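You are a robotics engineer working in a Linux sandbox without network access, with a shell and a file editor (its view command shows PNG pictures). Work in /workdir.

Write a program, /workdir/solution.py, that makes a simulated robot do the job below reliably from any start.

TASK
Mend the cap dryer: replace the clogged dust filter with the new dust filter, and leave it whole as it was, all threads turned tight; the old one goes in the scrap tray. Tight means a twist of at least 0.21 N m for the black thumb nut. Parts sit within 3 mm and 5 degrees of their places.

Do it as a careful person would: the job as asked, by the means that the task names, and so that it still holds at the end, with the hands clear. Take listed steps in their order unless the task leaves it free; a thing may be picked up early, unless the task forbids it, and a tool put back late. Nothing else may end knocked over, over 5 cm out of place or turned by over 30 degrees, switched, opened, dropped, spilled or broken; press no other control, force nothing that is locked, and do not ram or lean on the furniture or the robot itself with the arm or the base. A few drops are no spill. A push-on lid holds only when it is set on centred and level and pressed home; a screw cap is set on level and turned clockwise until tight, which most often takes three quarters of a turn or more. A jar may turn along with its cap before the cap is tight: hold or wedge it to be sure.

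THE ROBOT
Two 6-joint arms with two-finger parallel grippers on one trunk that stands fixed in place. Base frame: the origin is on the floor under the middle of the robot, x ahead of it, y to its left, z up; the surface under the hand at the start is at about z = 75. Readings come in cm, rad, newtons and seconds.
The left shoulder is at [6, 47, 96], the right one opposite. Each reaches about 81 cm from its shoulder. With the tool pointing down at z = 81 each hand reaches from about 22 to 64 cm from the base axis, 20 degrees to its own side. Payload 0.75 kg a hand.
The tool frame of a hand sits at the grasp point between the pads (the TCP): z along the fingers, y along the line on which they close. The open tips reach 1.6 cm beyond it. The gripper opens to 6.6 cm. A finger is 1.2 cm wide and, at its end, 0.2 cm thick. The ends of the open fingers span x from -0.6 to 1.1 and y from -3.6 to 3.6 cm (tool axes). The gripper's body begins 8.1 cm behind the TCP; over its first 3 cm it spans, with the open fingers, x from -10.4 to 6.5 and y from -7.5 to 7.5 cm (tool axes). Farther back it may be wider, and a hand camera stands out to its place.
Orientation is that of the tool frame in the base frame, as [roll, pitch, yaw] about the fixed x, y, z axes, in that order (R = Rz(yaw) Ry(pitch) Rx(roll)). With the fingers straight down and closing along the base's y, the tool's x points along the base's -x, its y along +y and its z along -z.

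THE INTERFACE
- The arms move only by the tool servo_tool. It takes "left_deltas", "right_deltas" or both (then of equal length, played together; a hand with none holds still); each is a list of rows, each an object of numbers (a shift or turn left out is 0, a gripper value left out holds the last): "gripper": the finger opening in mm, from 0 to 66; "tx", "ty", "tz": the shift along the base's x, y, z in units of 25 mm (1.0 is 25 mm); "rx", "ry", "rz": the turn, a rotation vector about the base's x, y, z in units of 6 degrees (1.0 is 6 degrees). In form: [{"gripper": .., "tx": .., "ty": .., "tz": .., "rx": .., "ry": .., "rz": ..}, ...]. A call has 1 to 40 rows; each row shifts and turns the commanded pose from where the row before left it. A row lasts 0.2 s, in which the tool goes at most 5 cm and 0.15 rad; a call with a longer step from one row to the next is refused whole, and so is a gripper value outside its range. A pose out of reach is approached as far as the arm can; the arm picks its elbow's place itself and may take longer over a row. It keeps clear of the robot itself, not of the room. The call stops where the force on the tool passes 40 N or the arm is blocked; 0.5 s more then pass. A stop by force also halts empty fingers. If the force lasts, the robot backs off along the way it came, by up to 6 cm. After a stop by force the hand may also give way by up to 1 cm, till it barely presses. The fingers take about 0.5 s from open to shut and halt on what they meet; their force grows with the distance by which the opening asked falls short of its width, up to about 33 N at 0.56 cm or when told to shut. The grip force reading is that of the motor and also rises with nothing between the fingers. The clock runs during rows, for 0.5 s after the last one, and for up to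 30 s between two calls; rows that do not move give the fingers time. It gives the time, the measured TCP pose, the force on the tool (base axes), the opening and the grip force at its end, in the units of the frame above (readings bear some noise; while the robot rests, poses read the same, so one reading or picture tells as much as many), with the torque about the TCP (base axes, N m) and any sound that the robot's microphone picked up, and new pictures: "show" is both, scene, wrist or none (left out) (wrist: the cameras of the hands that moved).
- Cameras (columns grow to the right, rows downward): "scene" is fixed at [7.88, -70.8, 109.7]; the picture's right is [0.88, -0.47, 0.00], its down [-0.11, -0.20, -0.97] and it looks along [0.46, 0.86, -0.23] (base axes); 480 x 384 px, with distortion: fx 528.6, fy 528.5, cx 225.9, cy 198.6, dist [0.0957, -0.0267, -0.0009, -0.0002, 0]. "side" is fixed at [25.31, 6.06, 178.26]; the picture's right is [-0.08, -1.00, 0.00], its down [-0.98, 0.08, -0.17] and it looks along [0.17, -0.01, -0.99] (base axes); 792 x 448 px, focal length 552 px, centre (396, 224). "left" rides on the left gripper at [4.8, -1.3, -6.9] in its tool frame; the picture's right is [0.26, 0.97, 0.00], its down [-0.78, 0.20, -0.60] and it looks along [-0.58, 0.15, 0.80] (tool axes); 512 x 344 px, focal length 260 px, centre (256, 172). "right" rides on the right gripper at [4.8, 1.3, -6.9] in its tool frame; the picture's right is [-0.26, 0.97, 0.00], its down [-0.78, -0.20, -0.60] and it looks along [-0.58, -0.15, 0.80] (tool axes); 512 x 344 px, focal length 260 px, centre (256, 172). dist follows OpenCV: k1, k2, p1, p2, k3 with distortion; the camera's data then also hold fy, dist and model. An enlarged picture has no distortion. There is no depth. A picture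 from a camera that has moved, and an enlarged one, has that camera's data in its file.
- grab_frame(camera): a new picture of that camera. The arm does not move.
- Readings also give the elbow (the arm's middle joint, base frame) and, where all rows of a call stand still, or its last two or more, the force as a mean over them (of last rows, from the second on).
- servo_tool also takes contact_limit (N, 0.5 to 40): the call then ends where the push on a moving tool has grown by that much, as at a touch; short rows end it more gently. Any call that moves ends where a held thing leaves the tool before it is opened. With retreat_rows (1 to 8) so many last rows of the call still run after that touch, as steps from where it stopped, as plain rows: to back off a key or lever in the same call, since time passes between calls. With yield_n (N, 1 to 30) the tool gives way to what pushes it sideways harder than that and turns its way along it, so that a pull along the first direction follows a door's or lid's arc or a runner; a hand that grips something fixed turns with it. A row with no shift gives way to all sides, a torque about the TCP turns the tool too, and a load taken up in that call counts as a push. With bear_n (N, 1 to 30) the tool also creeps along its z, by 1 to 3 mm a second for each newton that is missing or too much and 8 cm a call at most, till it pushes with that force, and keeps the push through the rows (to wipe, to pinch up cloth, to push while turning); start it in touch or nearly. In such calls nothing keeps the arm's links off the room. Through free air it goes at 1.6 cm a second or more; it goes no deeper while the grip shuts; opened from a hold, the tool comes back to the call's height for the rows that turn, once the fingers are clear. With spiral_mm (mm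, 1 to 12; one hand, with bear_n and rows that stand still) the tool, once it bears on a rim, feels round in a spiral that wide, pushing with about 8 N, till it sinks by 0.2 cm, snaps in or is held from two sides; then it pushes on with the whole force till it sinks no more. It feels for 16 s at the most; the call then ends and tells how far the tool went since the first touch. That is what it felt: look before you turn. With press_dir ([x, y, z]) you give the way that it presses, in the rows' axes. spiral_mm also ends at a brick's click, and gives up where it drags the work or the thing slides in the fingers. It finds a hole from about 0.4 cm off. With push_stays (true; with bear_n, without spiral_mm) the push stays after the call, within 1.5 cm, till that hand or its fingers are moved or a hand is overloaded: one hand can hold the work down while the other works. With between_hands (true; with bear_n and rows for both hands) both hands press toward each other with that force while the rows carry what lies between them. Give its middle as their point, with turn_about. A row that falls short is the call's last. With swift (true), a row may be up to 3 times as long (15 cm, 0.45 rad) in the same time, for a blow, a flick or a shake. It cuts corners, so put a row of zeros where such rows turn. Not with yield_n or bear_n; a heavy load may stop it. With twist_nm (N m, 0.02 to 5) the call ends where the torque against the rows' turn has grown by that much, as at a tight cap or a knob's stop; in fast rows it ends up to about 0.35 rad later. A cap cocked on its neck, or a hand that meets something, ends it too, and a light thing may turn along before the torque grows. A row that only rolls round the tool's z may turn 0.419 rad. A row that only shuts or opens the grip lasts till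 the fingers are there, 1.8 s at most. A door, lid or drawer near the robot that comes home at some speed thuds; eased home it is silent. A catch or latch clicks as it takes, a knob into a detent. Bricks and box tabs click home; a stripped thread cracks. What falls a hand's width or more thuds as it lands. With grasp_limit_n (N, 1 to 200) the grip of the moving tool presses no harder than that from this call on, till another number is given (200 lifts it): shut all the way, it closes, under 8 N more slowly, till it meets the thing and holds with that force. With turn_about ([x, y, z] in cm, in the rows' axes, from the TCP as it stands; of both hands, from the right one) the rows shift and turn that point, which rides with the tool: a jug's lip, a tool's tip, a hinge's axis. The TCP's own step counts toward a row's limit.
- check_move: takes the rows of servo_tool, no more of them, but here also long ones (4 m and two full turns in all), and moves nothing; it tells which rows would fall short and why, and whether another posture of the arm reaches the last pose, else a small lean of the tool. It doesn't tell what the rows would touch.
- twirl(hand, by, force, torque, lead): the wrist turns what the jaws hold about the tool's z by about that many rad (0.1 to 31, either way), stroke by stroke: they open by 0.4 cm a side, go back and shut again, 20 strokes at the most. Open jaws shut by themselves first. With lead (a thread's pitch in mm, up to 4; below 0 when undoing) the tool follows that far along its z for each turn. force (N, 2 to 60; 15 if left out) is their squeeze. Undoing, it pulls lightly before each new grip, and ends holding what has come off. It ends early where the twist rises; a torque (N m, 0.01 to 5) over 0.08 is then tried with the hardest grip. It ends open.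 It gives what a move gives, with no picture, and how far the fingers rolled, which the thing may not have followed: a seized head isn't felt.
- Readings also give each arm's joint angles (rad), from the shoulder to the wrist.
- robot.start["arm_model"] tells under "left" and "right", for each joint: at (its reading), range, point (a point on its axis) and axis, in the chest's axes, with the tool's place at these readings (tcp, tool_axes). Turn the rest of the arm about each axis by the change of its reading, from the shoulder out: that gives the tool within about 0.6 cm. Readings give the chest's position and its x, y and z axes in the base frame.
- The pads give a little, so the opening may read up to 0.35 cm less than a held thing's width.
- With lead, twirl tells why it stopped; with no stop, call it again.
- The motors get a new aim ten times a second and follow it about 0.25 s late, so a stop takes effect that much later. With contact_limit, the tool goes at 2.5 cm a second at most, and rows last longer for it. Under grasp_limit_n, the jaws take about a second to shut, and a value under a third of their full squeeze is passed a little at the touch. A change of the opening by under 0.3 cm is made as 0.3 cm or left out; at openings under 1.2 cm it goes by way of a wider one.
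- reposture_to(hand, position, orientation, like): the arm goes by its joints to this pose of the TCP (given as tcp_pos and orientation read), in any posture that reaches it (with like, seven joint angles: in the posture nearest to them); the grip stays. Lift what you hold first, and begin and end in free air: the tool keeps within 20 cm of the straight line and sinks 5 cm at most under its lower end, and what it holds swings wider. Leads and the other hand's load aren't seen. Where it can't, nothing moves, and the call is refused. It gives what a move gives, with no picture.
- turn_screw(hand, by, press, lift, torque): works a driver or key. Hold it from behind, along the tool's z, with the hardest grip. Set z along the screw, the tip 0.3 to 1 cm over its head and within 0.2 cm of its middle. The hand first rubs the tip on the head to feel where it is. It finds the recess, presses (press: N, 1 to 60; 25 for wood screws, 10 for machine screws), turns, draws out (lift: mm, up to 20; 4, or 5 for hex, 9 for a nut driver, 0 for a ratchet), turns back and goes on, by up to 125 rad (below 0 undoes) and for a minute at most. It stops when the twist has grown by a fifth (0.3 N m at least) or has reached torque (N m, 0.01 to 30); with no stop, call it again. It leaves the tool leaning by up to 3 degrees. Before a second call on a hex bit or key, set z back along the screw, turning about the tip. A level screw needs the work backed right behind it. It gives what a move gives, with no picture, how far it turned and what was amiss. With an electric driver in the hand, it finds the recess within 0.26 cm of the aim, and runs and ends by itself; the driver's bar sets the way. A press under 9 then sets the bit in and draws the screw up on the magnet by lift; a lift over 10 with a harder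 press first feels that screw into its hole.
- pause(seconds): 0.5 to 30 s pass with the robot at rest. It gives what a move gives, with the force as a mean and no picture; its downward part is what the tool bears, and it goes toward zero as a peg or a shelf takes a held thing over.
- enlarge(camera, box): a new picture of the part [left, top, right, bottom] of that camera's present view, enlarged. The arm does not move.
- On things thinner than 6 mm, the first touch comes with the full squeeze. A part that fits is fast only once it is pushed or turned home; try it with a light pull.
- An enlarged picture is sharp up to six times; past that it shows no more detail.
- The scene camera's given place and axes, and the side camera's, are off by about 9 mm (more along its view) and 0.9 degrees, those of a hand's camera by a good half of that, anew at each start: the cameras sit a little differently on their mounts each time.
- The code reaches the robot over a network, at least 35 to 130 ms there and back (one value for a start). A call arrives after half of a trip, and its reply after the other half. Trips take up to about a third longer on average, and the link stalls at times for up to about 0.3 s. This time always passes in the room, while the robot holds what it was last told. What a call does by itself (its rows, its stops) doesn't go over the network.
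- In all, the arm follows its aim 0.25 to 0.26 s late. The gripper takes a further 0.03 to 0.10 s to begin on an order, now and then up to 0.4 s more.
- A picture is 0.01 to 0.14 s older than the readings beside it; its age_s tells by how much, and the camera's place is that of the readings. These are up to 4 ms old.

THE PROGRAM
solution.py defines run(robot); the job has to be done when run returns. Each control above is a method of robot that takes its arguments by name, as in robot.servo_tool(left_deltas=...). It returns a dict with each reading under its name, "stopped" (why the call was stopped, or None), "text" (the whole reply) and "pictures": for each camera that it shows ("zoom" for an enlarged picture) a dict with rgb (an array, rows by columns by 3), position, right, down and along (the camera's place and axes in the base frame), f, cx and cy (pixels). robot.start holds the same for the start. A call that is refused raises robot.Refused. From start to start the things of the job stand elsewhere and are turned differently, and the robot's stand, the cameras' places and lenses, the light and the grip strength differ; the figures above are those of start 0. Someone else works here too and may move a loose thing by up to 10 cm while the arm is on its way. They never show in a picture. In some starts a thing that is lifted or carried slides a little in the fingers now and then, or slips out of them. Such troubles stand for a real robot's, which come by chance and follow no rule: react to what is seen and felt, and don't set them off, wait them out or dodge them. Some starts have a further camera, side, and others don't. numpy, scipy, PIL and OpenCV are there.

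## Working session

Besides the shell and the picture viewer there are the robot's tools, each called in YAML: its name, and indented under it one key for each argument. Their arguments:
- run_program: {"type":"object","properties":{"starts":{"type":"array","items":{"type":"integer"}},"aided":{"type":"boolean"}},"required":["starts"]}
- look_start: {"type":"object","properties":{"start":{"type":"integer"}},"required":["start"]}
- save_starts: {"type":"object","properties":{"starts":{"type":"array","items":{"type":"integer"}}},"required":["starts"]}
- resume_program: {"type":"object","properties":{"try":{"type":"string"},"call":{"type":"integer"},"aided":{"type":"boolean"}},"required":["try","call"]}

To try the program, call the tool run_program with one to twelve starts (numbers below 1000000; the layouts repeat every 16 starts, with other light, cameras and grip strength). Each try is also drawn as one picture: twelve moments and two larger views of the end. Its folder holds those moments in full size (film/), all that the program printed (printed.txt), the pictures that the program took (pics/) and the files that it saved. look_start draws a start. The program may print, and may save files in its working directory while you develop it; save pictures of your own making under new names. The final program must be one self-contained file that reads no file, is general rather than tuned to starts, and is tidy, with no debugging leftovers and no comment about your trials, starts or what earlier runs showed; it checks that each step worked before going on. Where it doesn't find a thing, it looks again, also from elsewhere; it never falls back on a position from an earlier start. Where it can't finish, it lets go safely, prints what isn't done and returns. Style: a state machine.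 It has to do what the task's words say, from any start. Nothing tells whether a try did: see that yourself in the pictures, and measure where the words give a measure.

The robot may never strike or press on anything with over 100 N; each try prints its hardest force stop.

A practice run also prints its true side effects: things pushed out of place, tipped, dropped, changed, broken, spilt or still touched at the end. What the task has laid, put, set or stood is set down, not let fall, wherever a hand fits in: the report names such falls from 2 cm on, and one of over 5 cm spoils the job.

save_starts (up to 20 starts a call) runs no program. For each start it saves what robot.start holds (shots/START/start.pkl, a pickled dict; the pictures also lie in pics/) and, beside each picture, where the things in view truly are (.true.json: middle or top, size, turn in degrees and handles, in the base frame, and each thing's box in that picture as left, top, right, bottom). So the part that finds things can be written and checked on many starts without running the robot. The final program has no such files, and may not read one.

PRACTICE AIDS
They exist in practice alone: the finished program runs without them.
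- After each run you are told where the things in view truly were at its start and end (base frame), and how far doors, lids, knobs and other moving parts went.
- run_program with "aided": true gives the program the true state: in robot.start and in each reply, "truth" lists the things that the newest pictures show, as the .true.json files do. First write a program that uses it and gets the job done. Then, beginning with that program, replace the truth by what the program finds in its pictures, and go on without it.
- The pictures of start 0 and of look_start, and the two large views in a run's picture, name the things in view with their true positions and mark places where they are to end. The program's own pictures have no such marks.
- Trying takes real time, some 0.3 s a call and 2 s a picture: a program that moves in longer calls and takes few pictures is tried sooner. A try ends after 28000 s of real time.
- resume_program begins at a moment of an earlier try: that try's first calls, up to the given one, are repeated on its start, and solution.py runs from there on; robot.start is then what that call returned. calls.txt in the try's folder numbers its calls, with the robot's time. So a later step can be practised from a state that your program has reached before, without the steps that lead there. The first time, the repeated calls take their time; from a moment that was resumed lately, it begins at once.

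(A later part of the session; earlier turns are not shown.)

View /workdir/v/m.png

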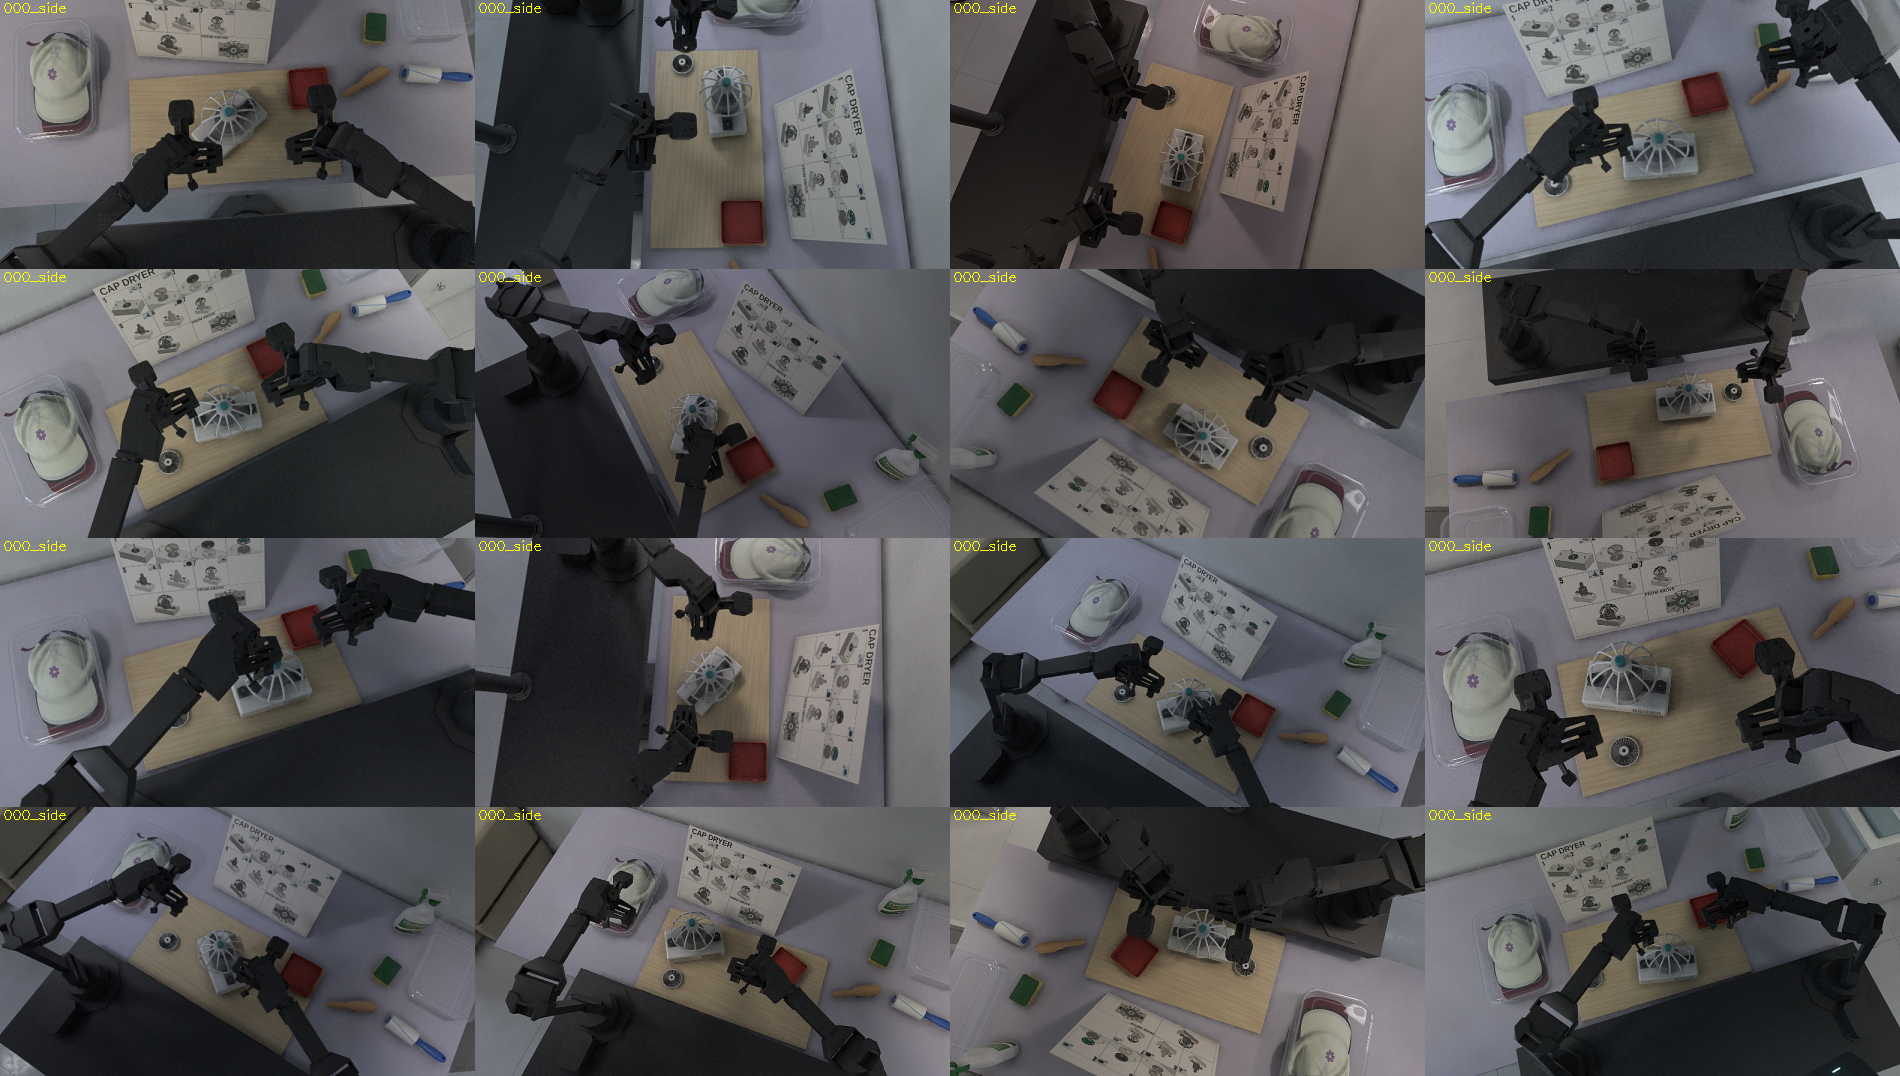

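```bash
cd /workdir && ls . src dev tools runs && cat src/a_math.py src/b_solids.py src/c_vision.py
```

```text
.:
dev
pics
runs
shots
solution.py
src
start0
tools
v

dev:
__pycache__
err0.py
exp1.py
fing0.py
geo0.py
hdr.py
lib0.py
load.py
parfit.py
rec.py

runs:
002_start6
003_start7
004_start7
005_start0
006_start7
007_start15
007_start4
007_start8
008_start8
009_start4
010_start4
011_start4
012_start4
013_start4
014_start4
015_start4
016_start4
017_start4
018_start4
019_start4
020_start4
021_start4
022_start4
023_start4
024_start4
025_start4
026_start4

src:
a_math.py
b_solids.py
c_vision.py
d_hand.py
e_chain.py
f_arm.py
g_belief.py

tools:
__pycache__
joints.py
mont.py
plot.py
summ.py
trace.py
import math

import cv2
import numpy as np
from scipy.spatial.transform import Rotation

# ---------------------------------------------------------------- poses (cm, rad)

UP = np.array([0.0, 0.0, 1.0])


def rot(vector):
    return cv2.Rodrigues(np.asarray(vector, float))[0]


def rotvec(matrix):
    return Rotation.from_matrix(matrix).as_rotvec()


def pose(position=(0, 0, 0), rotation=None):
    T = np.eye(4)
    T[:3, 3] = position
    if rotation is not None:
        T[:3, :3] = rotation
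    return T


def upright(x, y, z, yaw=0.0):
    return pose((x, y, z), rot((0, 0, yaw)))


def inv(T):
    return pose(-T[:3, :3].T @ T[:3, 3], T[:3, :3].T)


def apply(T, points):
    return np.asarray(points, float) @ T[:3, :3].T + T[:3, 3]


def nudged(T, twist):
    """T shifted by twist[:3] and turned about its own origin by twist[3:], both in the outer axes."""
    return pose(T[:3, 3] + twist[:3], rot(twist[3:]) @ T[:3, :3])


def twist_between(A, B):
    return np.r_[B[:3, 3] - A[:3, 3], rotvec(B[:3, :3] @ A[:3, :3].T)]


def yaw_of(T):
    return math.atan2(T[1, 0], T[0, 0])


def tilt_of(T):
    return math.acos(min(1.0, max(-1.0, T[2, 2])))


def wrap(angle, period=2 * math.pi):
    return (angle + period / 2) % period - period / 2


def norm(v):
    return float(np.linalg.norm(v))


def unit(v):
    return v / np.maximum(np.linalg.norm(v, axis=-1, keepdims=True), 1e-9)


def skew(v):
    return np.array([[0, -v[2], v[1]], [v[2], 0, -v[0]], [-v[1], v[0], 0]])
# ---------------------------------------------------------------- solids: their outlines, and what they hide


def line_samples(a, b, outward, step):
    """Rows of point, tangent and outward direction along a straight edge."""
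    a, b = np.asarray(a, float), np.asarray(b, float)
    n = max(1, int(norm(b - a) / step))
    points = a + ((np.arange(n) + 0.5) / n)[:, None] * (b - a)
    return np.hstack([points, np.tile(np.r_[unit(b - a), outward], (n, 1))])


def stack(rows):
    return np.vstack(rows) if rows else np.zeros((0, 9))


def crosses_planes(normals, offsets, eye, points):
    """Whether the sight lines to the points pass through the convex region normals . x <= offsets."""
    room = offsets - normals @ eye
    rate = (points - eye) @ normals.T
    rate = np.where(np.abs(rate) < 1e-9, 1e-9, rate)
    reach = room / rate
    enter = np.where(rate < 0, reach, 0.0).max(axis=1)
    leave = np.where(rate > 0, reach, 1.0).min(axis=1)
    return np.maximum(enter, 0.0) < np.minimum(leave, 1.0)


class Convex:
    """A convex region that hides things and has no outline."""

    def __init__(self, planes):
        planes = np.array(planes, float)
        self.normals, self.offsets = planes[:, :3], planes[:, 3]

    def outline(self, eye, step):
        return stack([])

    def hides(self, eye, points, grow):
        return crosses_planes(self.normals, self.offsets + grow, eye, points)


class Box:
    """An upright box with rounded edges; drawn says which edges of a sharp one show."""

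    def __init__(self, half_x, half_y, bottom, top, radius=0.0, x=0.0, drawn="all"):
        self.middle = np.array([x, 0.0, (bottom + top) / 2])
        self.half = np.array([half_x, half_y, (top - bottom) / 2])
        self.radius, self.drawn = radius, drawn

    def outline(self, eye, step):
        eye, core, rows, axes = eye - self.middle, self.half - self.radius, [], np.eye(3)
        for k, i, j in ((0, 1, 2), (1, 0, 2), (2, 0, 1)):
            for si in (-1, 1):
                for sj in (-1, 1):
                    on_top = k != 2 and sj > 0
                    if self.drawn == "none" or (self.drawn == "top" and not on_top):
                        continue
                    corner = si * core[i] * axes[i] + sj * core[j] * axes[j]
                    u, v = si * eye[i] - core[i], sj * eye[j] - core[j]
                    if self.radius:
                        spread = math.acos(min(1.0, self.radius / math.hypot(u, v)))
                        angles = [wrap(math.atan2(v, u) + s * spread) for s in (-1, 1)]
                        angles = [a for a in angles if 0 <= a <= math.pi / 2]
                    elif u > 0 or v > 0:
                        angles = [0.0 if v > 0 else math.pi / 2]
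                    else:
                        angles = []
                    for a in angles:
                        out = si * math.cos(a) * axes[i] + sj * math.sin(a) * axes[j]
                        at = self.middle + corner + self.radius * out
                        rows.append(line_samples(at - core[k] * axes[k], at + core[k] * axes[k], out, step))
        return stack(rows)

    def hides(self, eye, points, grow):
        half = self.half - 0.3 * self.radius + grow
        return crosses_planes(np.vstack([np.eye(3), -np.eye(3)]), np.r_[half, half],
                              eye - self.middle, points - self.middle)


class Ring:
    """A level circle that hides nothing; with facing, only its near (+1) or far (-1) half shows."""

    def __init__(self, radius, z, x=0.0, facing=0):
        self.radius, self.middle, self.facing = radius, np.array([x, 0.0, z]), facing

    def outline(self, eye, step):
        n = max(16, int(2 * math.pi * self.radius / step))
        a = 2 * math.pi * (np.arange(n) + 0.5) / n
        out = np.c_[np.cos(a), np.sin(a), np.zeros(n)]
        rows = np.c_[self.middle + self.radius * out, np.cross(UP, out), out]
        return rows[self.facing * (out @ (eye - self.middle) - self.radius) >= 0]

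    def hides(self, eye, points, grow):
        return np.zeros(len(points), bool)


class Cylinder:
    """An upright cylinder; drawn names its edges that show: t(op), n(ear top), f(ar top), s(ides), b(ottom)."""

    def __init__(self, radius, bottom, top, x=0.0, drawn="tsb"):
        self.radius, self.bottom, self.top, self.x, self.drawn = radius, bottom, top, x, drawn

    def outline(self, eye, step):
        rims = {"t": (self.top, 0), "n": (self.top, 1), "f": (self.top, -1), "b": (self.bottom, 1)}
        rows = [Ring(self.radius, z, self.x, facing).outline(eye, step)
                for key, (z, facing) in rims.items() if key in self.drawn]
        away = math.hypot(eye[0] - self.x, eye[1])
        if "s" in self.drawn and away > 1.1 * self.radius:
            for side in (-1, 1):
                a = math.atan2(eye[1], eye[0] - self.x) + side * math.acos(self.radius / away)
                out = np.array([math.cos(a), math.sin(a), 0.0])
                foot = self.radius * out + (self.x, 0, 0)
                rows.append(line_samples(foot + self.bottom * UP, foot + self.top * UP, out, step))
        return stack(rows)

    def hides(self, eye, points, grow):
        start, way = eye - (self.x, 0, 0), points - eye
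        a = np.maximum((way[:, :2] ** 2).sum(axis=1), 1e-9)
        b = way[:, :2] @ start[:2]
        gap = b * b - a * (start[:2] @ start[:2] - (self.radius + grow) ** 2)
        root = np.sqrt(np.maximum(gap, 0))
        rise = np.where(np.abs(way[:, 2]) < 1e-9, 1e-9, way[:, 2])
        s0, s1 = (self.bottom - grow - start[2]) / rise, (self.top + grow - start[2]) / rise
        enter = np.maximum.reduce([(-b - root) / a, np.minimum(s0, s1), np.zeros(len(a))])
        leave = np.minimum.reduce([(-b + root) / a, np.maximum(s0, s1), np.ones(len(a))])
        return (gap > 0) & (enter < leave)


def hidden(things, eye, points, grow):
    """Which points lie behind any of the things, given as (solids, pose)."""
    mask = np.zeros(len(points), bool)
    for solids, T in things:
        back = inv(T)
        local_eye, local = apply(back, eye), apply(back, points)
        for solid in solids:
            mask |= solid.hides(local_eye, local, grow)
    return mask
# ---------------------------------------------------------------- pictures, and fitting solids to their edges


class View:
    """One picture; camera is the pose (right, down, along) it is believed to be taken from."""

    def __init__(self, picture, camera=None, screens=()):
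        self.rgb = picture["rgb"]
        self.f, self.centre = float(picture["f"]), np.array([picture["cx"], picture["cy"]], float)
        self.size = np.array(self.rgb.shape[1::-1], float)
        if camera is None:
            camera = pose(picture["position"], np.array([picture[k] for k in ("right", "down", "along")]).T)
        self.camera, self.screens = camera, list(screens)
        root = np.sqrt(self.rgb.astype(np.float32) + 4)
        r, g, b = cv2.split(root)
        light = (r + g + b) / 3
        self.tones = cv2.merge([cv2.GaussianBlur(light, (0, 0), 0.7),
                                cv2.GaussianBlur(10 * (r - b) / light, (0, 0), 1.2),
                                cv2.GaussianBlur(6 * (r + b - 2 * g) / light, (0, 0), 1.2)])

    @property
    def eye(self):
        return self.camera[:3, 3]

    def project(self, points):
        local = (np.asarray(points, float) - self.eye) @ self.camera[:3, :3]
        depth = np.maximum(local[..., 2:], 0.05)
        return self.f * local[..., :2] / depth + self.centre, depth[..., 0]

    def rays(self, pixels):
        pixels = np.asarray(pixels, float)
        local = np.concatenate([(pixels - self.centre) / self.f, np.ones(pixels.shape[:-1] + (1,))], axis=-1)
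        return local @ self.camera[:3, :3].T

    def on_level(self, pixels, z):
        rays = self.rays(pixels)
        return self.eye + rays * ((z - self.eye[2]) / np.minimum(rays[..., 2:], -1e-3))

    def inside(self, pixels, margin=2.0):
        return ((pixels > margin) & (pixels < self.size - margin)).all(axis=-1)

    def sample(self, pixels, image=None):
        grid = (np.asarray(pixels) - 0.5).astype(np.float32)
        return cv2.remap(self.tones if image is None else image, grid, None, cv2.INTER_LINEAR,
                         borderMode=cv2.BORDER_REPLICATE)

    def normals(self, rows):
        """Pixels of edge samples, and the edges' outward normals in the picture."""
        pixels = self.project(rows[:, :3])[0]
        along = unit(self.project(rows[:, :3] + 0.01 * rows[:, 3:6])[0] - pixels)
        across = np.c_[-along[:, 1], along[:, 0]]
        outward = self.project(rows[:, :3] + 0.01 * rows[:, 6:9])[0] - pixels
        return pixels, across * np.where((outward * across).sum(axis=1) < 0, -1, 1)[:, None]

    def profiles(self, pixels, normals, reach):
        """Offsets across the edges, and the change of the three tones there."""
        offsets = np.arange(-math.ceil(reach) - 1.5, math.ceil(reach) + 1.6, 0.5)
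        line = pixels[:, None] + offsets[None, :, None] * normals[:, None]
        along = np.c_[-normals[:, 1], normals[:, 0]][:, None]
        tones = sum(self.sample(line + k * along) for k in (-1.5, 0, 1.5)) / 3
        return offsets[2:-2], tones[:, 4:] - tones[:, :-4]


def visible_outline(view, solids, T, others=(), spacing=5.0):
    """Edge samples of the solids at T that the view shows, in the outer frame."""
    eye = apply(inv(T), view.eye)
    step = spacing * max(norm(eye), 8.0) / view.f
    rows = stack([solid.outline(eye, step) for solid in solids])
    rows = np.c_[apply(T, rows[:, :3]), rows[:, 3:6] @ T[:3, :3].T, rows[:, 6:] @ T[:3, :3].T]
    pixels, depth = view.project(rows[:, :3])
    rows = rows[view.inside(pixels, 3.0) & (depth > 2.0)]
    rows = rows[~hidden([(solids, T)], view.eye, rows[:, :3], -0.04)]
    return rows[~hidden(list(others) + view.screens, view.eye, rows[:, :3], 0.1)]


def nearest_edges(view, pixels, normals, reach, polarity=0):
    """For each sample the offset of the likeliest edge within reach, and that edge's clarity (0 to 1)."""
    offsets, change = view.profiles(pixels, normals, reach)
    strength = np.maximum(polarity * change[..., 0], 0) if polarity else np.linalg.norm(change, axis=-1)
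    before, here, after = strength[:, :-2], strength[:, 1:-1], strength[:, 2:]
    clarity = here ** 2 / (here ** 2 + 0.45 ** 2)
    merit = np.where((here >= before) & (here > after), clarity, 0) * np.exp(-(offsets[1:-1] / reach) ** 2)
    k, best = np.arange(len(pixels)), merit.argmax(axis=1)
    a, b, c = before[k, best], here[k, best], after[k, best]
    found = offsets[1:-1][best] + 0.25 * np.clip((a - c) / np.minimum(a - 2 * b + c, -1e-6), -2, 2)
    return found, np.where((merit[k, best] > 0) & (b > 0.2), clarity[k, best], 0.0)


def pixel_gradients(view, points, normals):
    """How each pixel moves along its normal as its point moves."""
    pixels, depth = view.project(points)
    local = np.c_[view.f * normals, -((pixels - view.centre) * normals).sum(axis=1)] / depth[:, None]
    return local @ view.camera[:3, :3].T


class Fit:
    """A fitted pose, with the share and number of edge samples that agree, and what they tell of its twist."""

    def __init__(self, T, share, count, information):
        self.T, self.share, self.count, self.information = T, share, count, information


def fit_edges(views, solids, start, prior, spread, others=(), reaches=(8, 5, 3, 2, 2), noise=1.0):
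    """Fit the solids' pose to the views' edges; spread is the covariance of its twist about prior."""
    T, weight = start, np.linalg.inv(spread)
    share, count, information = 0.0, 0, np.zeros((6, 6))
    for reach in reaches:
        slopes, misses, clarity = [], [], []
        for view in views:
            rows = visible_outline(view, solids, T, others)
            if len(rows):
                pixels, normals = view.normals(rows)
                found, clear = nearest_edges(view, pixels, normals, reach)
                g = pixel_gradients(view, rows[:, :3], normals)
                slopes.append(np.c_[g, np.cross(rows[:, :3] - T[:3, 3], g)])
                misses.append(found)
                clarity.append(clear)
        if not slopes:
            return Fit(T, 0.0, 0, information)
        J, miss, clarity = np.vstack(slopes), np.concatenate(misses), np.concatenate(clarity)
        step, offset = np.zeros(6), twist_between(T, prior)
        for scale in (0.6, 0.4, 0.3, 0.25):
            w = clarity / (1 + ((miss - J @ step) / (scale * reach + 0.1)) ** 2) ** 2 / noise ** 2
            information = J.T @ (J * w[:, None])
            step = np.linalg.solve(information + weight, J.T @ (w * miss) + weight @ offset)
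        T = nudged(T, step)
        agree = (np.abs(miss - J @ step) < 1.0) & (clarity > 0.2)
        share, count = float(agree.mean()), int(agree.sum())
    return Fit(T, share, count, information)


def best_shifts(view, solids, T, reach, others=(), keep=3):
    """Shifts in pixels, up to reach, that lay the outline best on the picture's edges."""
    rows = visible_outline(view, solids, T, others, spacing=6.0)
    if len(rows) < 8:
        return [np.zeros(2)]
    pixels, normals = view.normals(rows)
    smooth = cv2.GaussianBlur(view.tones, (0, 0), 1.0)
    gx, gy = cv2.Sobel(smooth, -1, 1, 0) / 4, cv2.Sobel(smooth, -1, 0, 1) / 4
    xx, xy, yy = (gx * gx).sum(-1), (gx * gy).sum(-1), (gy * gy).sum(-1)
    field = np.dstack([xx - yy, 2 * xy]) / (xx + yy + 0.3 ** 2)[..., None]
    reach = int(reach)
    field = np.pad(field, ((reach, reach), (reach, reach), (0, 0)))
    score = np.zeros((2 * reach + 1, 2 * reach + 1), np.float32)
    for (u, v), (nx, ny) in zip(pixels.astype(int), normals):
        score += np.maximum(field[v:v + 2 * reach + 1, u:u + 2 * reach + 1] @ (nx * nx - ny * ny, 2 * nx * ny), 0)
    peaks = np.argwhere(score >= cv2.dilate(score, np.ones((7, 7), np.uint8)))
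    peaks = peaks[np.argsort(-score[peaks[:, 0], peaks[:, 1]])[:keep]]
    return list((peaks[:, ::-1] - reach).astype(float))
```

```bash
cd /workdir && cat src/d_hand.py src/e_chain.py src/f_arm.py src/g_belief.py
```

```text
# ---------------------------------------------------------------- the gripper as its own camera sees it

TIP_FRAME = pose((0.27, 0.0, 1.5), rot((0, 0.062, 0)))   # between the finger tips, in the tool frame


def finger_edges(opening):
    """Samples of the three straight edges of each finger that stand against the background."""
    rows = []
    for s in (-1, 1):
        y = opening / 2
        inner, outer = np.array([-0.273, s * 0.089, -1]), np.array([0.273, s * 0.423, -1])
        near, far = np.array([0.497, s * (y + 0.222), 0]), np.array([-0.497, s * y, 0])
        rows += [line_samples((-0.42, s * y, 0), (0.42, s * y, 0), (0, -0.3 * s, 1), 0.1),
                 line_samples(far + 0.15 * inner, far + 3.3 * inner, (-1, -0.3 * s, 0), 0.15),
                 line_samples(near + 0.15 * outer, near + 3.3 * outer, (1, 0.5 * s, 0), 0.15)]
    rows = stack(rows)
    R = TIP_FRAME[:3, :3]
    return np.c_[apply(TIP_FRAME, rows[:, :3]), rows[:, 3:6] @ R.T, rows[:, 6:] @ R.T]


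def finger_solids(opening):
    solids = []
    for s in (-1, 1):
        y = opening / 2
        solids.append(Convex([(0, 0, 1, 0), (0, 0, -1, 5.2), (1, 0, 0.273, 0.5), (-1, 0, 0.273, 0.5),
                              (0, -s, -0.089, -y), (0, s, 0.423, y + 0.23)]))
        solids.append(Convex([(0, 0, 1, -4.9), (0, 0, -1, 9), (1, 0, 0, 2.6), (-1, 0, 0, 2.4),
                              (1, 0, 1, -3.1), (0, -s, 0, -y - 0.4), (0, s, 0, y + 2.4)]))
    return solids


def fit_mount(shots, nominal):
    """The camera's pose in the tool frame from (picture, opening) pairs, and the share of edges that agree."""
    views = [(View(picture, nominal), finger_edges(opening)) for picture, opening in shots]
    axis = np.arange(-1.44, 1.45, 0.12)
    shifts = np.stack(np.meshgrid(axis, axis, axis), axis=-1).reshape(-1, 3)
    score = -0.02 * (shifts ** 2).sum(axis=1)
    for view, rows in views:
        rows, light = rows[::2], np.ascontiguousarray(np.log(view.tones[..., 0]))
        normals = view.normals(rows)[1]
        pixels = view.project(rows[None, :, :3] - shifts[:, None])[0]
        contrast = view.sample(pixels + 3 * normals, light) - view.sample(pixels - 3 * normals, light)
        score += np.clip(contrast, -0.3, 0.3).mean(axis=1)
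    mount = nudged(nominal, np.r_[shifts[score.argmax()], 0, 0, 0])
    weight, share = np.diag(1 / np.array([0.5] * 3 + [0.006] * 3) ** 2), 0.0
    for reach in (8, 5, 3, 2, 2):
        slopes, misses, clarity = [], [], []
        for view, rows in views:
            view.camera = mount
            rows = rows[view.inside(view.project(rows[:, :3])[0])]
            pixels, normals = view.normals(rows)
            found, clear = nearest_edges(view, pixels, normals, reach, polarity=1)
            g = -pixel_gradients(view, rows[:, :3], normals)
            slopes.append(np.c_[g, np.cross(rows[:, :3] - view.eye, g)])
            misses.append(found)
            clarity.append(clear)
        J, miss, clarity = np.vstack(slopes), np.concatenate(misses), np.concatenate(clarity)
        step = np.zeros(6)
        for scale in (0.6, 0.4, 0.25):
            w = clarity / (1 + ((miss - J @ step) / (scale * reach)) ** 2) ** 2
            step = np.linalg.solve(J.T @ (J * w[:, None]) + weight,
                                   J.T @ (w * miss) + weight @ twist_between(mount, nominal))
        mount = nudged(mount, step)
        share = float(((np.abs(miss - J @ step) < 1.0) & (clarity > 0.2)).mean())
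    return mount, share


def nominal_mount(side):
    s = 1 if side == "left" else -1
    along = unit(np.array([-0.577, s * 0.153, 0.802]))
    right = unit(np.cross(along, UP)) * 1.0
    return pose((4.77, -s * 1.26, -7.0), np.c_[right, np.cross(along, right), along])
# ---------------------------------------------------------------- arm kinematics

MOVING = [0, 1, 3, 4, 5, 6]   # the entries of a seven-angle reading that are joints


class Chain:
    def __init__(self, model, chest):
        self.home = np.array(model["at"], float)[MOVING]
        self.limits = np.array(model["range"], float)[MOVING]
        self.points = apply(chest, np.array(model["point"], float)[MOVING])
        self.axes = unit(np.array(model["axis"], float)[MOVING] @ chest[:3, :3].T)
        self.tool = chest @ pose(model["tcp"], Rotation.from_matrix(np.array(model["tool_axes"]).T).as_matrix())
        self.shoulder = self.points[1]

    def forward(self, q):
        """The tool's pose, its Jacobian and the joints' places."""
        R, t, points, axes = np.eye(3), np.zeros(3), [], []
        for point, axis, angle in zip(self.points, self.axes, q - self.home):
            points.append(R @ point + t)
            axes.append(R @ axis)
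            R = R @ rot(axis * angle)
            t = points[-1] - R @ point
        T, points, axes = pose(t, R) @ self.tool, np.array(points), np.array(axes)
        return T, np.vstack([np.cross(axes, T[:3, 3] - points).T, axes.T]), points

    def solve(self, T, q):
        """Joint angles near q that reach T, or None."""
        q, scale = np.array(q, float), np.array([1, 1, 1, 20, 20, 20.0])
        for _ in range(30):
            now, J, _ = self.forward(q)
            miss = twist_between(now, T) * scale
            if norm(miss) < 0.003:
                return q
            J = J * scale[:, None]
            step = J.T @ np.linalg.solve(J @ J.T + 0.05 * np.eye(6), miss)
            q += step * min(1.0, 0.5 / np.abs(step).max())
        return None
# ---------------------------------------------------------------- one arm

FRICTION_BAND = np.array([0.002, 0.013, 0.003, 0.002, 0.002, 0.002])   # how far each joint trails its command


def tool_at(point, heading, lean=0.0):
    """The tool with its finger tips about point. Its camera lies towards heading, and it leans that way."""
    c, s = math.cos(heading), math.sin(heading)
    R = np.array([[c, s, 0], [s, -c, 0], [0, 0, -1.0]]) @ rot((0, -lean, 0))
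    return pose(np.asarray(point, float) - R @ TIP_FRAME[:3, 3], R)


def row_of(twist, opening=None):
    row = dict(zip(("tx", "ty", "tz", "rx", "ry", "rz"), map(float, np.r_[twist[:3] / 2.5, np.degrees(twist[3:]) / 6])))
    if opening is not None:
        row["gripper"] = float(np.clip(10 * opening, 0, 66))
    return row


class Arm:
    """Moves the tool to true poses: the readings are corrected by the estimated joint offsets."""

    def __init__(self, robot, side):
        self.robot, self.side = robot, side
        chest = pose(robot.start["chest position"], np.array(robot.start["chest axes"], float).T)
        self.chain = Chain(robot.start["arm_model"][side], chest)
        self.mount = nominal_mount(side)
        self.offsets = np.zeros(6)
        self.slack = np.zeros(6)
        self.travel = np.zeros(6)
        self.q = self.chain.home
        self.load = None
        self.take_readings(robot.start)

    def take_readings(self, reply):
        def read(name):
            return np.array(reply[self.side + "_" + name], float)

        self.reading = pose(read("tcp_pos"), Rotation.from_euler("xyz", read("orientation")).as_matrix())
        q = read("joint angles")[MOVING]
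        T, self.jacobian, _ = self.chain.forward(q)
        q = q + np.clip(np.linalg.lstsq(self.jacobian, twist_between(T, self.reading), rcond=1e-4)[0], -0.005, 0.005)
        self.travel += np.abs(q - self.q)
        self.q, self.opening, self.force = q, float(read("gripper_width")), read("contact_force")
        self.moment, self.squeeze = read("moment"), float(read("finger_force"))

    @property
    def T(self):
        return self.chain.forward(self.q + self.offsets)[0]

    @property
    def tips(self):
        return apply(self.T, TIP_FRAME[:3, 3])

    def call(self, name, **arguments):
        reply = getattr(self.robot, name)(**arguments)
        self.take_readings(reply)
        return reply

    def play(self, twists, opening=None, pressing=False, **options):
        """Run rows, and keep track of how far each joint's command lies beyond the joint."""
        openings = opening if isinstance(opening, list) else [opening] * len(twists)
        for k in range(0, len(twists), 40):
            part, before, command = twists[k:k + 40], self.q, self.reading
            rows = [row_of(twist, gap) for twist, gap in zip(part, openings[k:])]
            reply = self.call("servo_tool", **{self.side + "_deltas": rows}, **options)
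            if reply["stopped"]:
                self.slack = np.zeros(6)
                break
            for twist in part:
                command = nudged(command, twist)
            moved = self.q - before
            slack = self.slack + np.linalg.lstsq(self.jacobian, twist_between(self.reading, command), rcond=1e-4)[0]
            slack = slack if pressing else np.clip(slack, -FRICTION_BAND, FRICTION_BAND)
            self.slack = np.where(np.abs(moved) > 0.03, np.sign(moved) * FRICTION_BAND, slack)
        return reply

    def joints_for(self, T):
        """True joint angles that reach T within the joints' ranges, or None."""
        away = T[:2, 3] - self.chain.shoulder[:2]
        turn = np.sign(self.chain.axes[0, 2]) * math.atan2(away[1], away[0])
        roll = np.sign(self.chain.axes[5, 2]) * wrap(yaw_of(T) - math.atan2(-away[1], -away[0]))
        q = self.chain.solve(T, [turn, 0.3, 1.3, 0.0, 1.4, roll])
        if q is None:
            return None
        q[5] = wrap(q[5])
        inside = (q > self.chain.limits[:, 0] + 0.06) & (q < self.chain.limits[:, 1] - 0.06)
        return q if inside.all() else None

    def path(self, q_goal, speed):
        """Poses from here to the joint angles q_goal; the wrist goes straight."""
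        q0 = self.q + self.offsets
        (A, _, a), (B, _, b) = self.chain.forward(q0), self.chain.forward(q_goal)
        turn = np.abs(q_goal - q0)[3:].max() + abs(q_goal[0] - q0[0])
        n = max(1, math.ceil(max(norm(B[:3, 3] - A[:3, 3]) / speed, turn / 0.12 if turn > 1.2 else
                                 norm(twist_between(A, B)[3:]) / 0.11)))
        poses = [A]
        for share in np.arange(1, n + 1) / n:
            T, _, joints = self.chain.forward(q0 + share * (q_goal - q0))
            poses.append(pose(a[4] + share * (b[4] - a[4]) + T[:3, 3] - joints[4], T[:3, :3]))
        return poses

    def move(self, T, speed=3.0, opening=None, urge=1.0, **options):
        """One move to the true pose T, allowing for the joints' friction."""
        q_goal = self.chain.solve(T, self.q + self.offsets) if norm(twist_between(self.T, T)[3:]) < 0.3 else None
        q_goal = self.joints_for(T) if q_goal is None else q_goal
        if q_goal is None:
            raise Trouble("a pose is out of the %s arm's reach" % self.side)
        step = q_goal - self.offsets - self.q
        wanted = urge * np.clip(step / 0.003, -1, 1) * FRICTION_BAND
        A, B = self.chain.forward(self.q + self.slack)[0], self.chain.forward(self.q + step + wanted)[0]
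        poses = self.path(q_goal, speed)
        first, last = twist_between(poses[0], A), twist_between(poses[-1], B)
        poses = [nudged(P, first + (last - first) * k / (len(poses) - 1)) for k, P in enumerate(poses)]
        return self.play([twist_between(P, Q) for P, Q in zip(poses, poses[1:])], opening, **options)

    def steer(self, T, point, joints, rise=1.0, **options):
        """A small move towards T by these joints alone, so that point (in the tool frame) gets there."""
        here, J = apply(self.T, point), self.jacobian
        weights = np.array([1, 1, rise, 1.0, 1.0, 8.0])
        slopes = np.vstack([J[:3] - skew(here - self.T[:3, 3]) @ J[3:], J[3:]])[:, joints] * weights[:, None]
        miss = np.r_[apply(T, point) - here, self.miss(T)[3:]] * weights
        step, command = np.linalg.lstsq(slopes, miss, rcond=None)[0], self.slack.copy()
        command[joints] = step + np.clip(step / 0.001, -1, 1) * FRICTION_BAND[joints]
        A, B = self.chain.forward(self.q + self.slack)[0], self.chain.forward(self.q + command)[0]
        return self.play([twist_between(A, B)], **options)

    def miss(self, T):
        return twist_between(self.T, T)

    def settle(self, T, within=0.08, tries=6, speed=3.0, opening=None, **options):
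        """Move to T until the tool is within that distance of it."""
        reply = None
        for _ in range(tries):
            reply = self.move(T, speed, opening, **options)
            miss = self.miss(T)
            if reply["stopped"] or (norm(miss[:3]) < within and norm(miss[3:]) < 0.008 + 0.05 * within):
                break
        return reply

    def grip(self, opening, force=None, rows=1):
        options = {} if force is None else {"grasp_limit_n": force}
        return self.play([np.zeros(6)] * rows, opening, **options)

    def view_of(self, picture):
        T = self.T
        return View(picture, T @ self.mount, [(finger_solids(self.opening), T @ TIP_FRAME)])

    def look(self):
        self.play([np.zeros(6)])
        return self.view_of(self.robot.grab_frame(camera=self.side)["pictures"][self.side])

    def look_closer(self, view, point, radius):
        """An enlarged picture of the ball of that radius about point."""
        pixel, depth = view.project(point)
        half = np.clip(view.f * radius / depth, view.size[1] / 12, view.size[1] / 2) * view.size / view.size[1]
        middle = np.clip(pixel, half, view.size - half)
        box = [int(round(v)) for v in np.r_[middle - half, middle + half]]
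        return self.view_of(self.robot.enlarge(camera=self.side, box=box)["pictures"]["zoom"])

    def calibrate(self):
        """Find how the camera sits, from the fingers at two openings."""
        shots = []
        for opening in (3.0, 6.6):
            self.grip(opening)
            self.play([np.zeros(6)])
            shots.append((self.robot.grab_frame(camera=self.side)["pictures"][self.side], self.opening))
        self.mount, share = fit_mount(shots, nominal_mount(self.side))
        return share


class Trouble(Exception):
    """A step that can't go on as it is."""
# ---------------------------------------------------------------- what is believed of the dryer's place and the arms' offsets


class Belief:
    """A Kalman filter over both arms' joint offsets and the dryer's x, y, z and yaw."""

    def __init__(self, arms):
        self.arms, self.dryer = arms, None
        self.P = np.diag(np.array([0.015, 0.02, 0.02, 0.02, 0.04, 0.03] * 2 + [1.5, 1.5, 0.3, 0.1]) ** 2)

    def block(self, arm):
        k = 6 * self.arms.index(arm)
        return slice(k, k + 6)

    def loosen(self, shift, turn):
        self.P[12:, 12:] += np.diag([shift ** 2, shift ** 2, 0, turn ** 2])

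    def slopes(self, arm, point):
        """How a thing at point seems to shift and turn as the arm's offsets change."""
        block = self.block(arm)
        self.P[block, block] += np.diag(np.minimum(0.005 * arm.travel, 0.004) ** 2)
        arm.travel = np.zeros(6)
        carry = np.eye(6)
        carry[:3, 3:] = -skew(point - arm.T[:3, 3])
        H = np.zeros((6, 16))
        H[:, block] = -carry @ arm.jacobian
        return H

    def sight(self, arm, views, solids, others=(), search=0, least=0.45):
        """Fit the dryer in the views and take that in. Gives the fit, or None where it doesn't agree."""
        H = self.slopes(arm, self.dryer[:3, 3])
        H[[0, 1, 2, 5], [12, 13, 14, 15]] = 1
        S = H @ self.P @ H.T + np.diag([0.02] * 3 + [0.001] * 3) ** 2
        fit = find_pose(views, solids, self.dryer, S, others, search)
        if fit.share < least or fit.count < 25:
            return None
        change = self.P @ H.T @ np.linalg.solve(S, twist_between(self.dryer, fit.T))
        gain = fit.information @ np.linalg.inv(S @ fit.information + np.eye(6))
        self.P -= self.P @ H.T @ gain @ H @ self.P
        self.P = (self.P + self.P.T) / 2
        for each in self.arms:
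            each.offsets = each.offsets + change[self.block(each)]
        self.dryer = nudged(self.dryer, np.r_[change[12:15], 0, 0, change[15]])
        for view in views:
            view.camera = arm.T @ arm.mount
            view.screens = [(view.screens[0][0], arm.T @ TIP_FRAME)]
        return fit


def find_pose(views, solids, prior, spread, others=(), search=0):
    """Fit the solids near prior; with search, also from the best shifts of up to so many pixels."""
    view, starts = views[0], [prior]
    if search:
        points = visible_outline(view, solids, prior, others)[:, :3]
        middle = points.mean(axis=0) if len(points) else prior[:3, 3]
        g = pixel_gradients(view, np.array([middle, middle]), np.eye(2))
        J = np.c_[g, np.cross(middle - prior[:3, 3], g)]
        gain = spread @ J.T @ np.linalg.inv(J @ spread @ J.T)
        starts += [nudged(prior, gain @ shift) for shift in best_shifts(view, solids, prior, search, others)]
    fits = [fit_edges(views[:1], solids, start, prior, spread, others) for start in starts]
    best = max(fits, key=lambda fit: fit.count * fit.share)
    if len(views) > 1:
        best = fit_edges(views, solids, best.T, prior, spread, others, reaches=(6, 4, 3, 2))
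    return best
```

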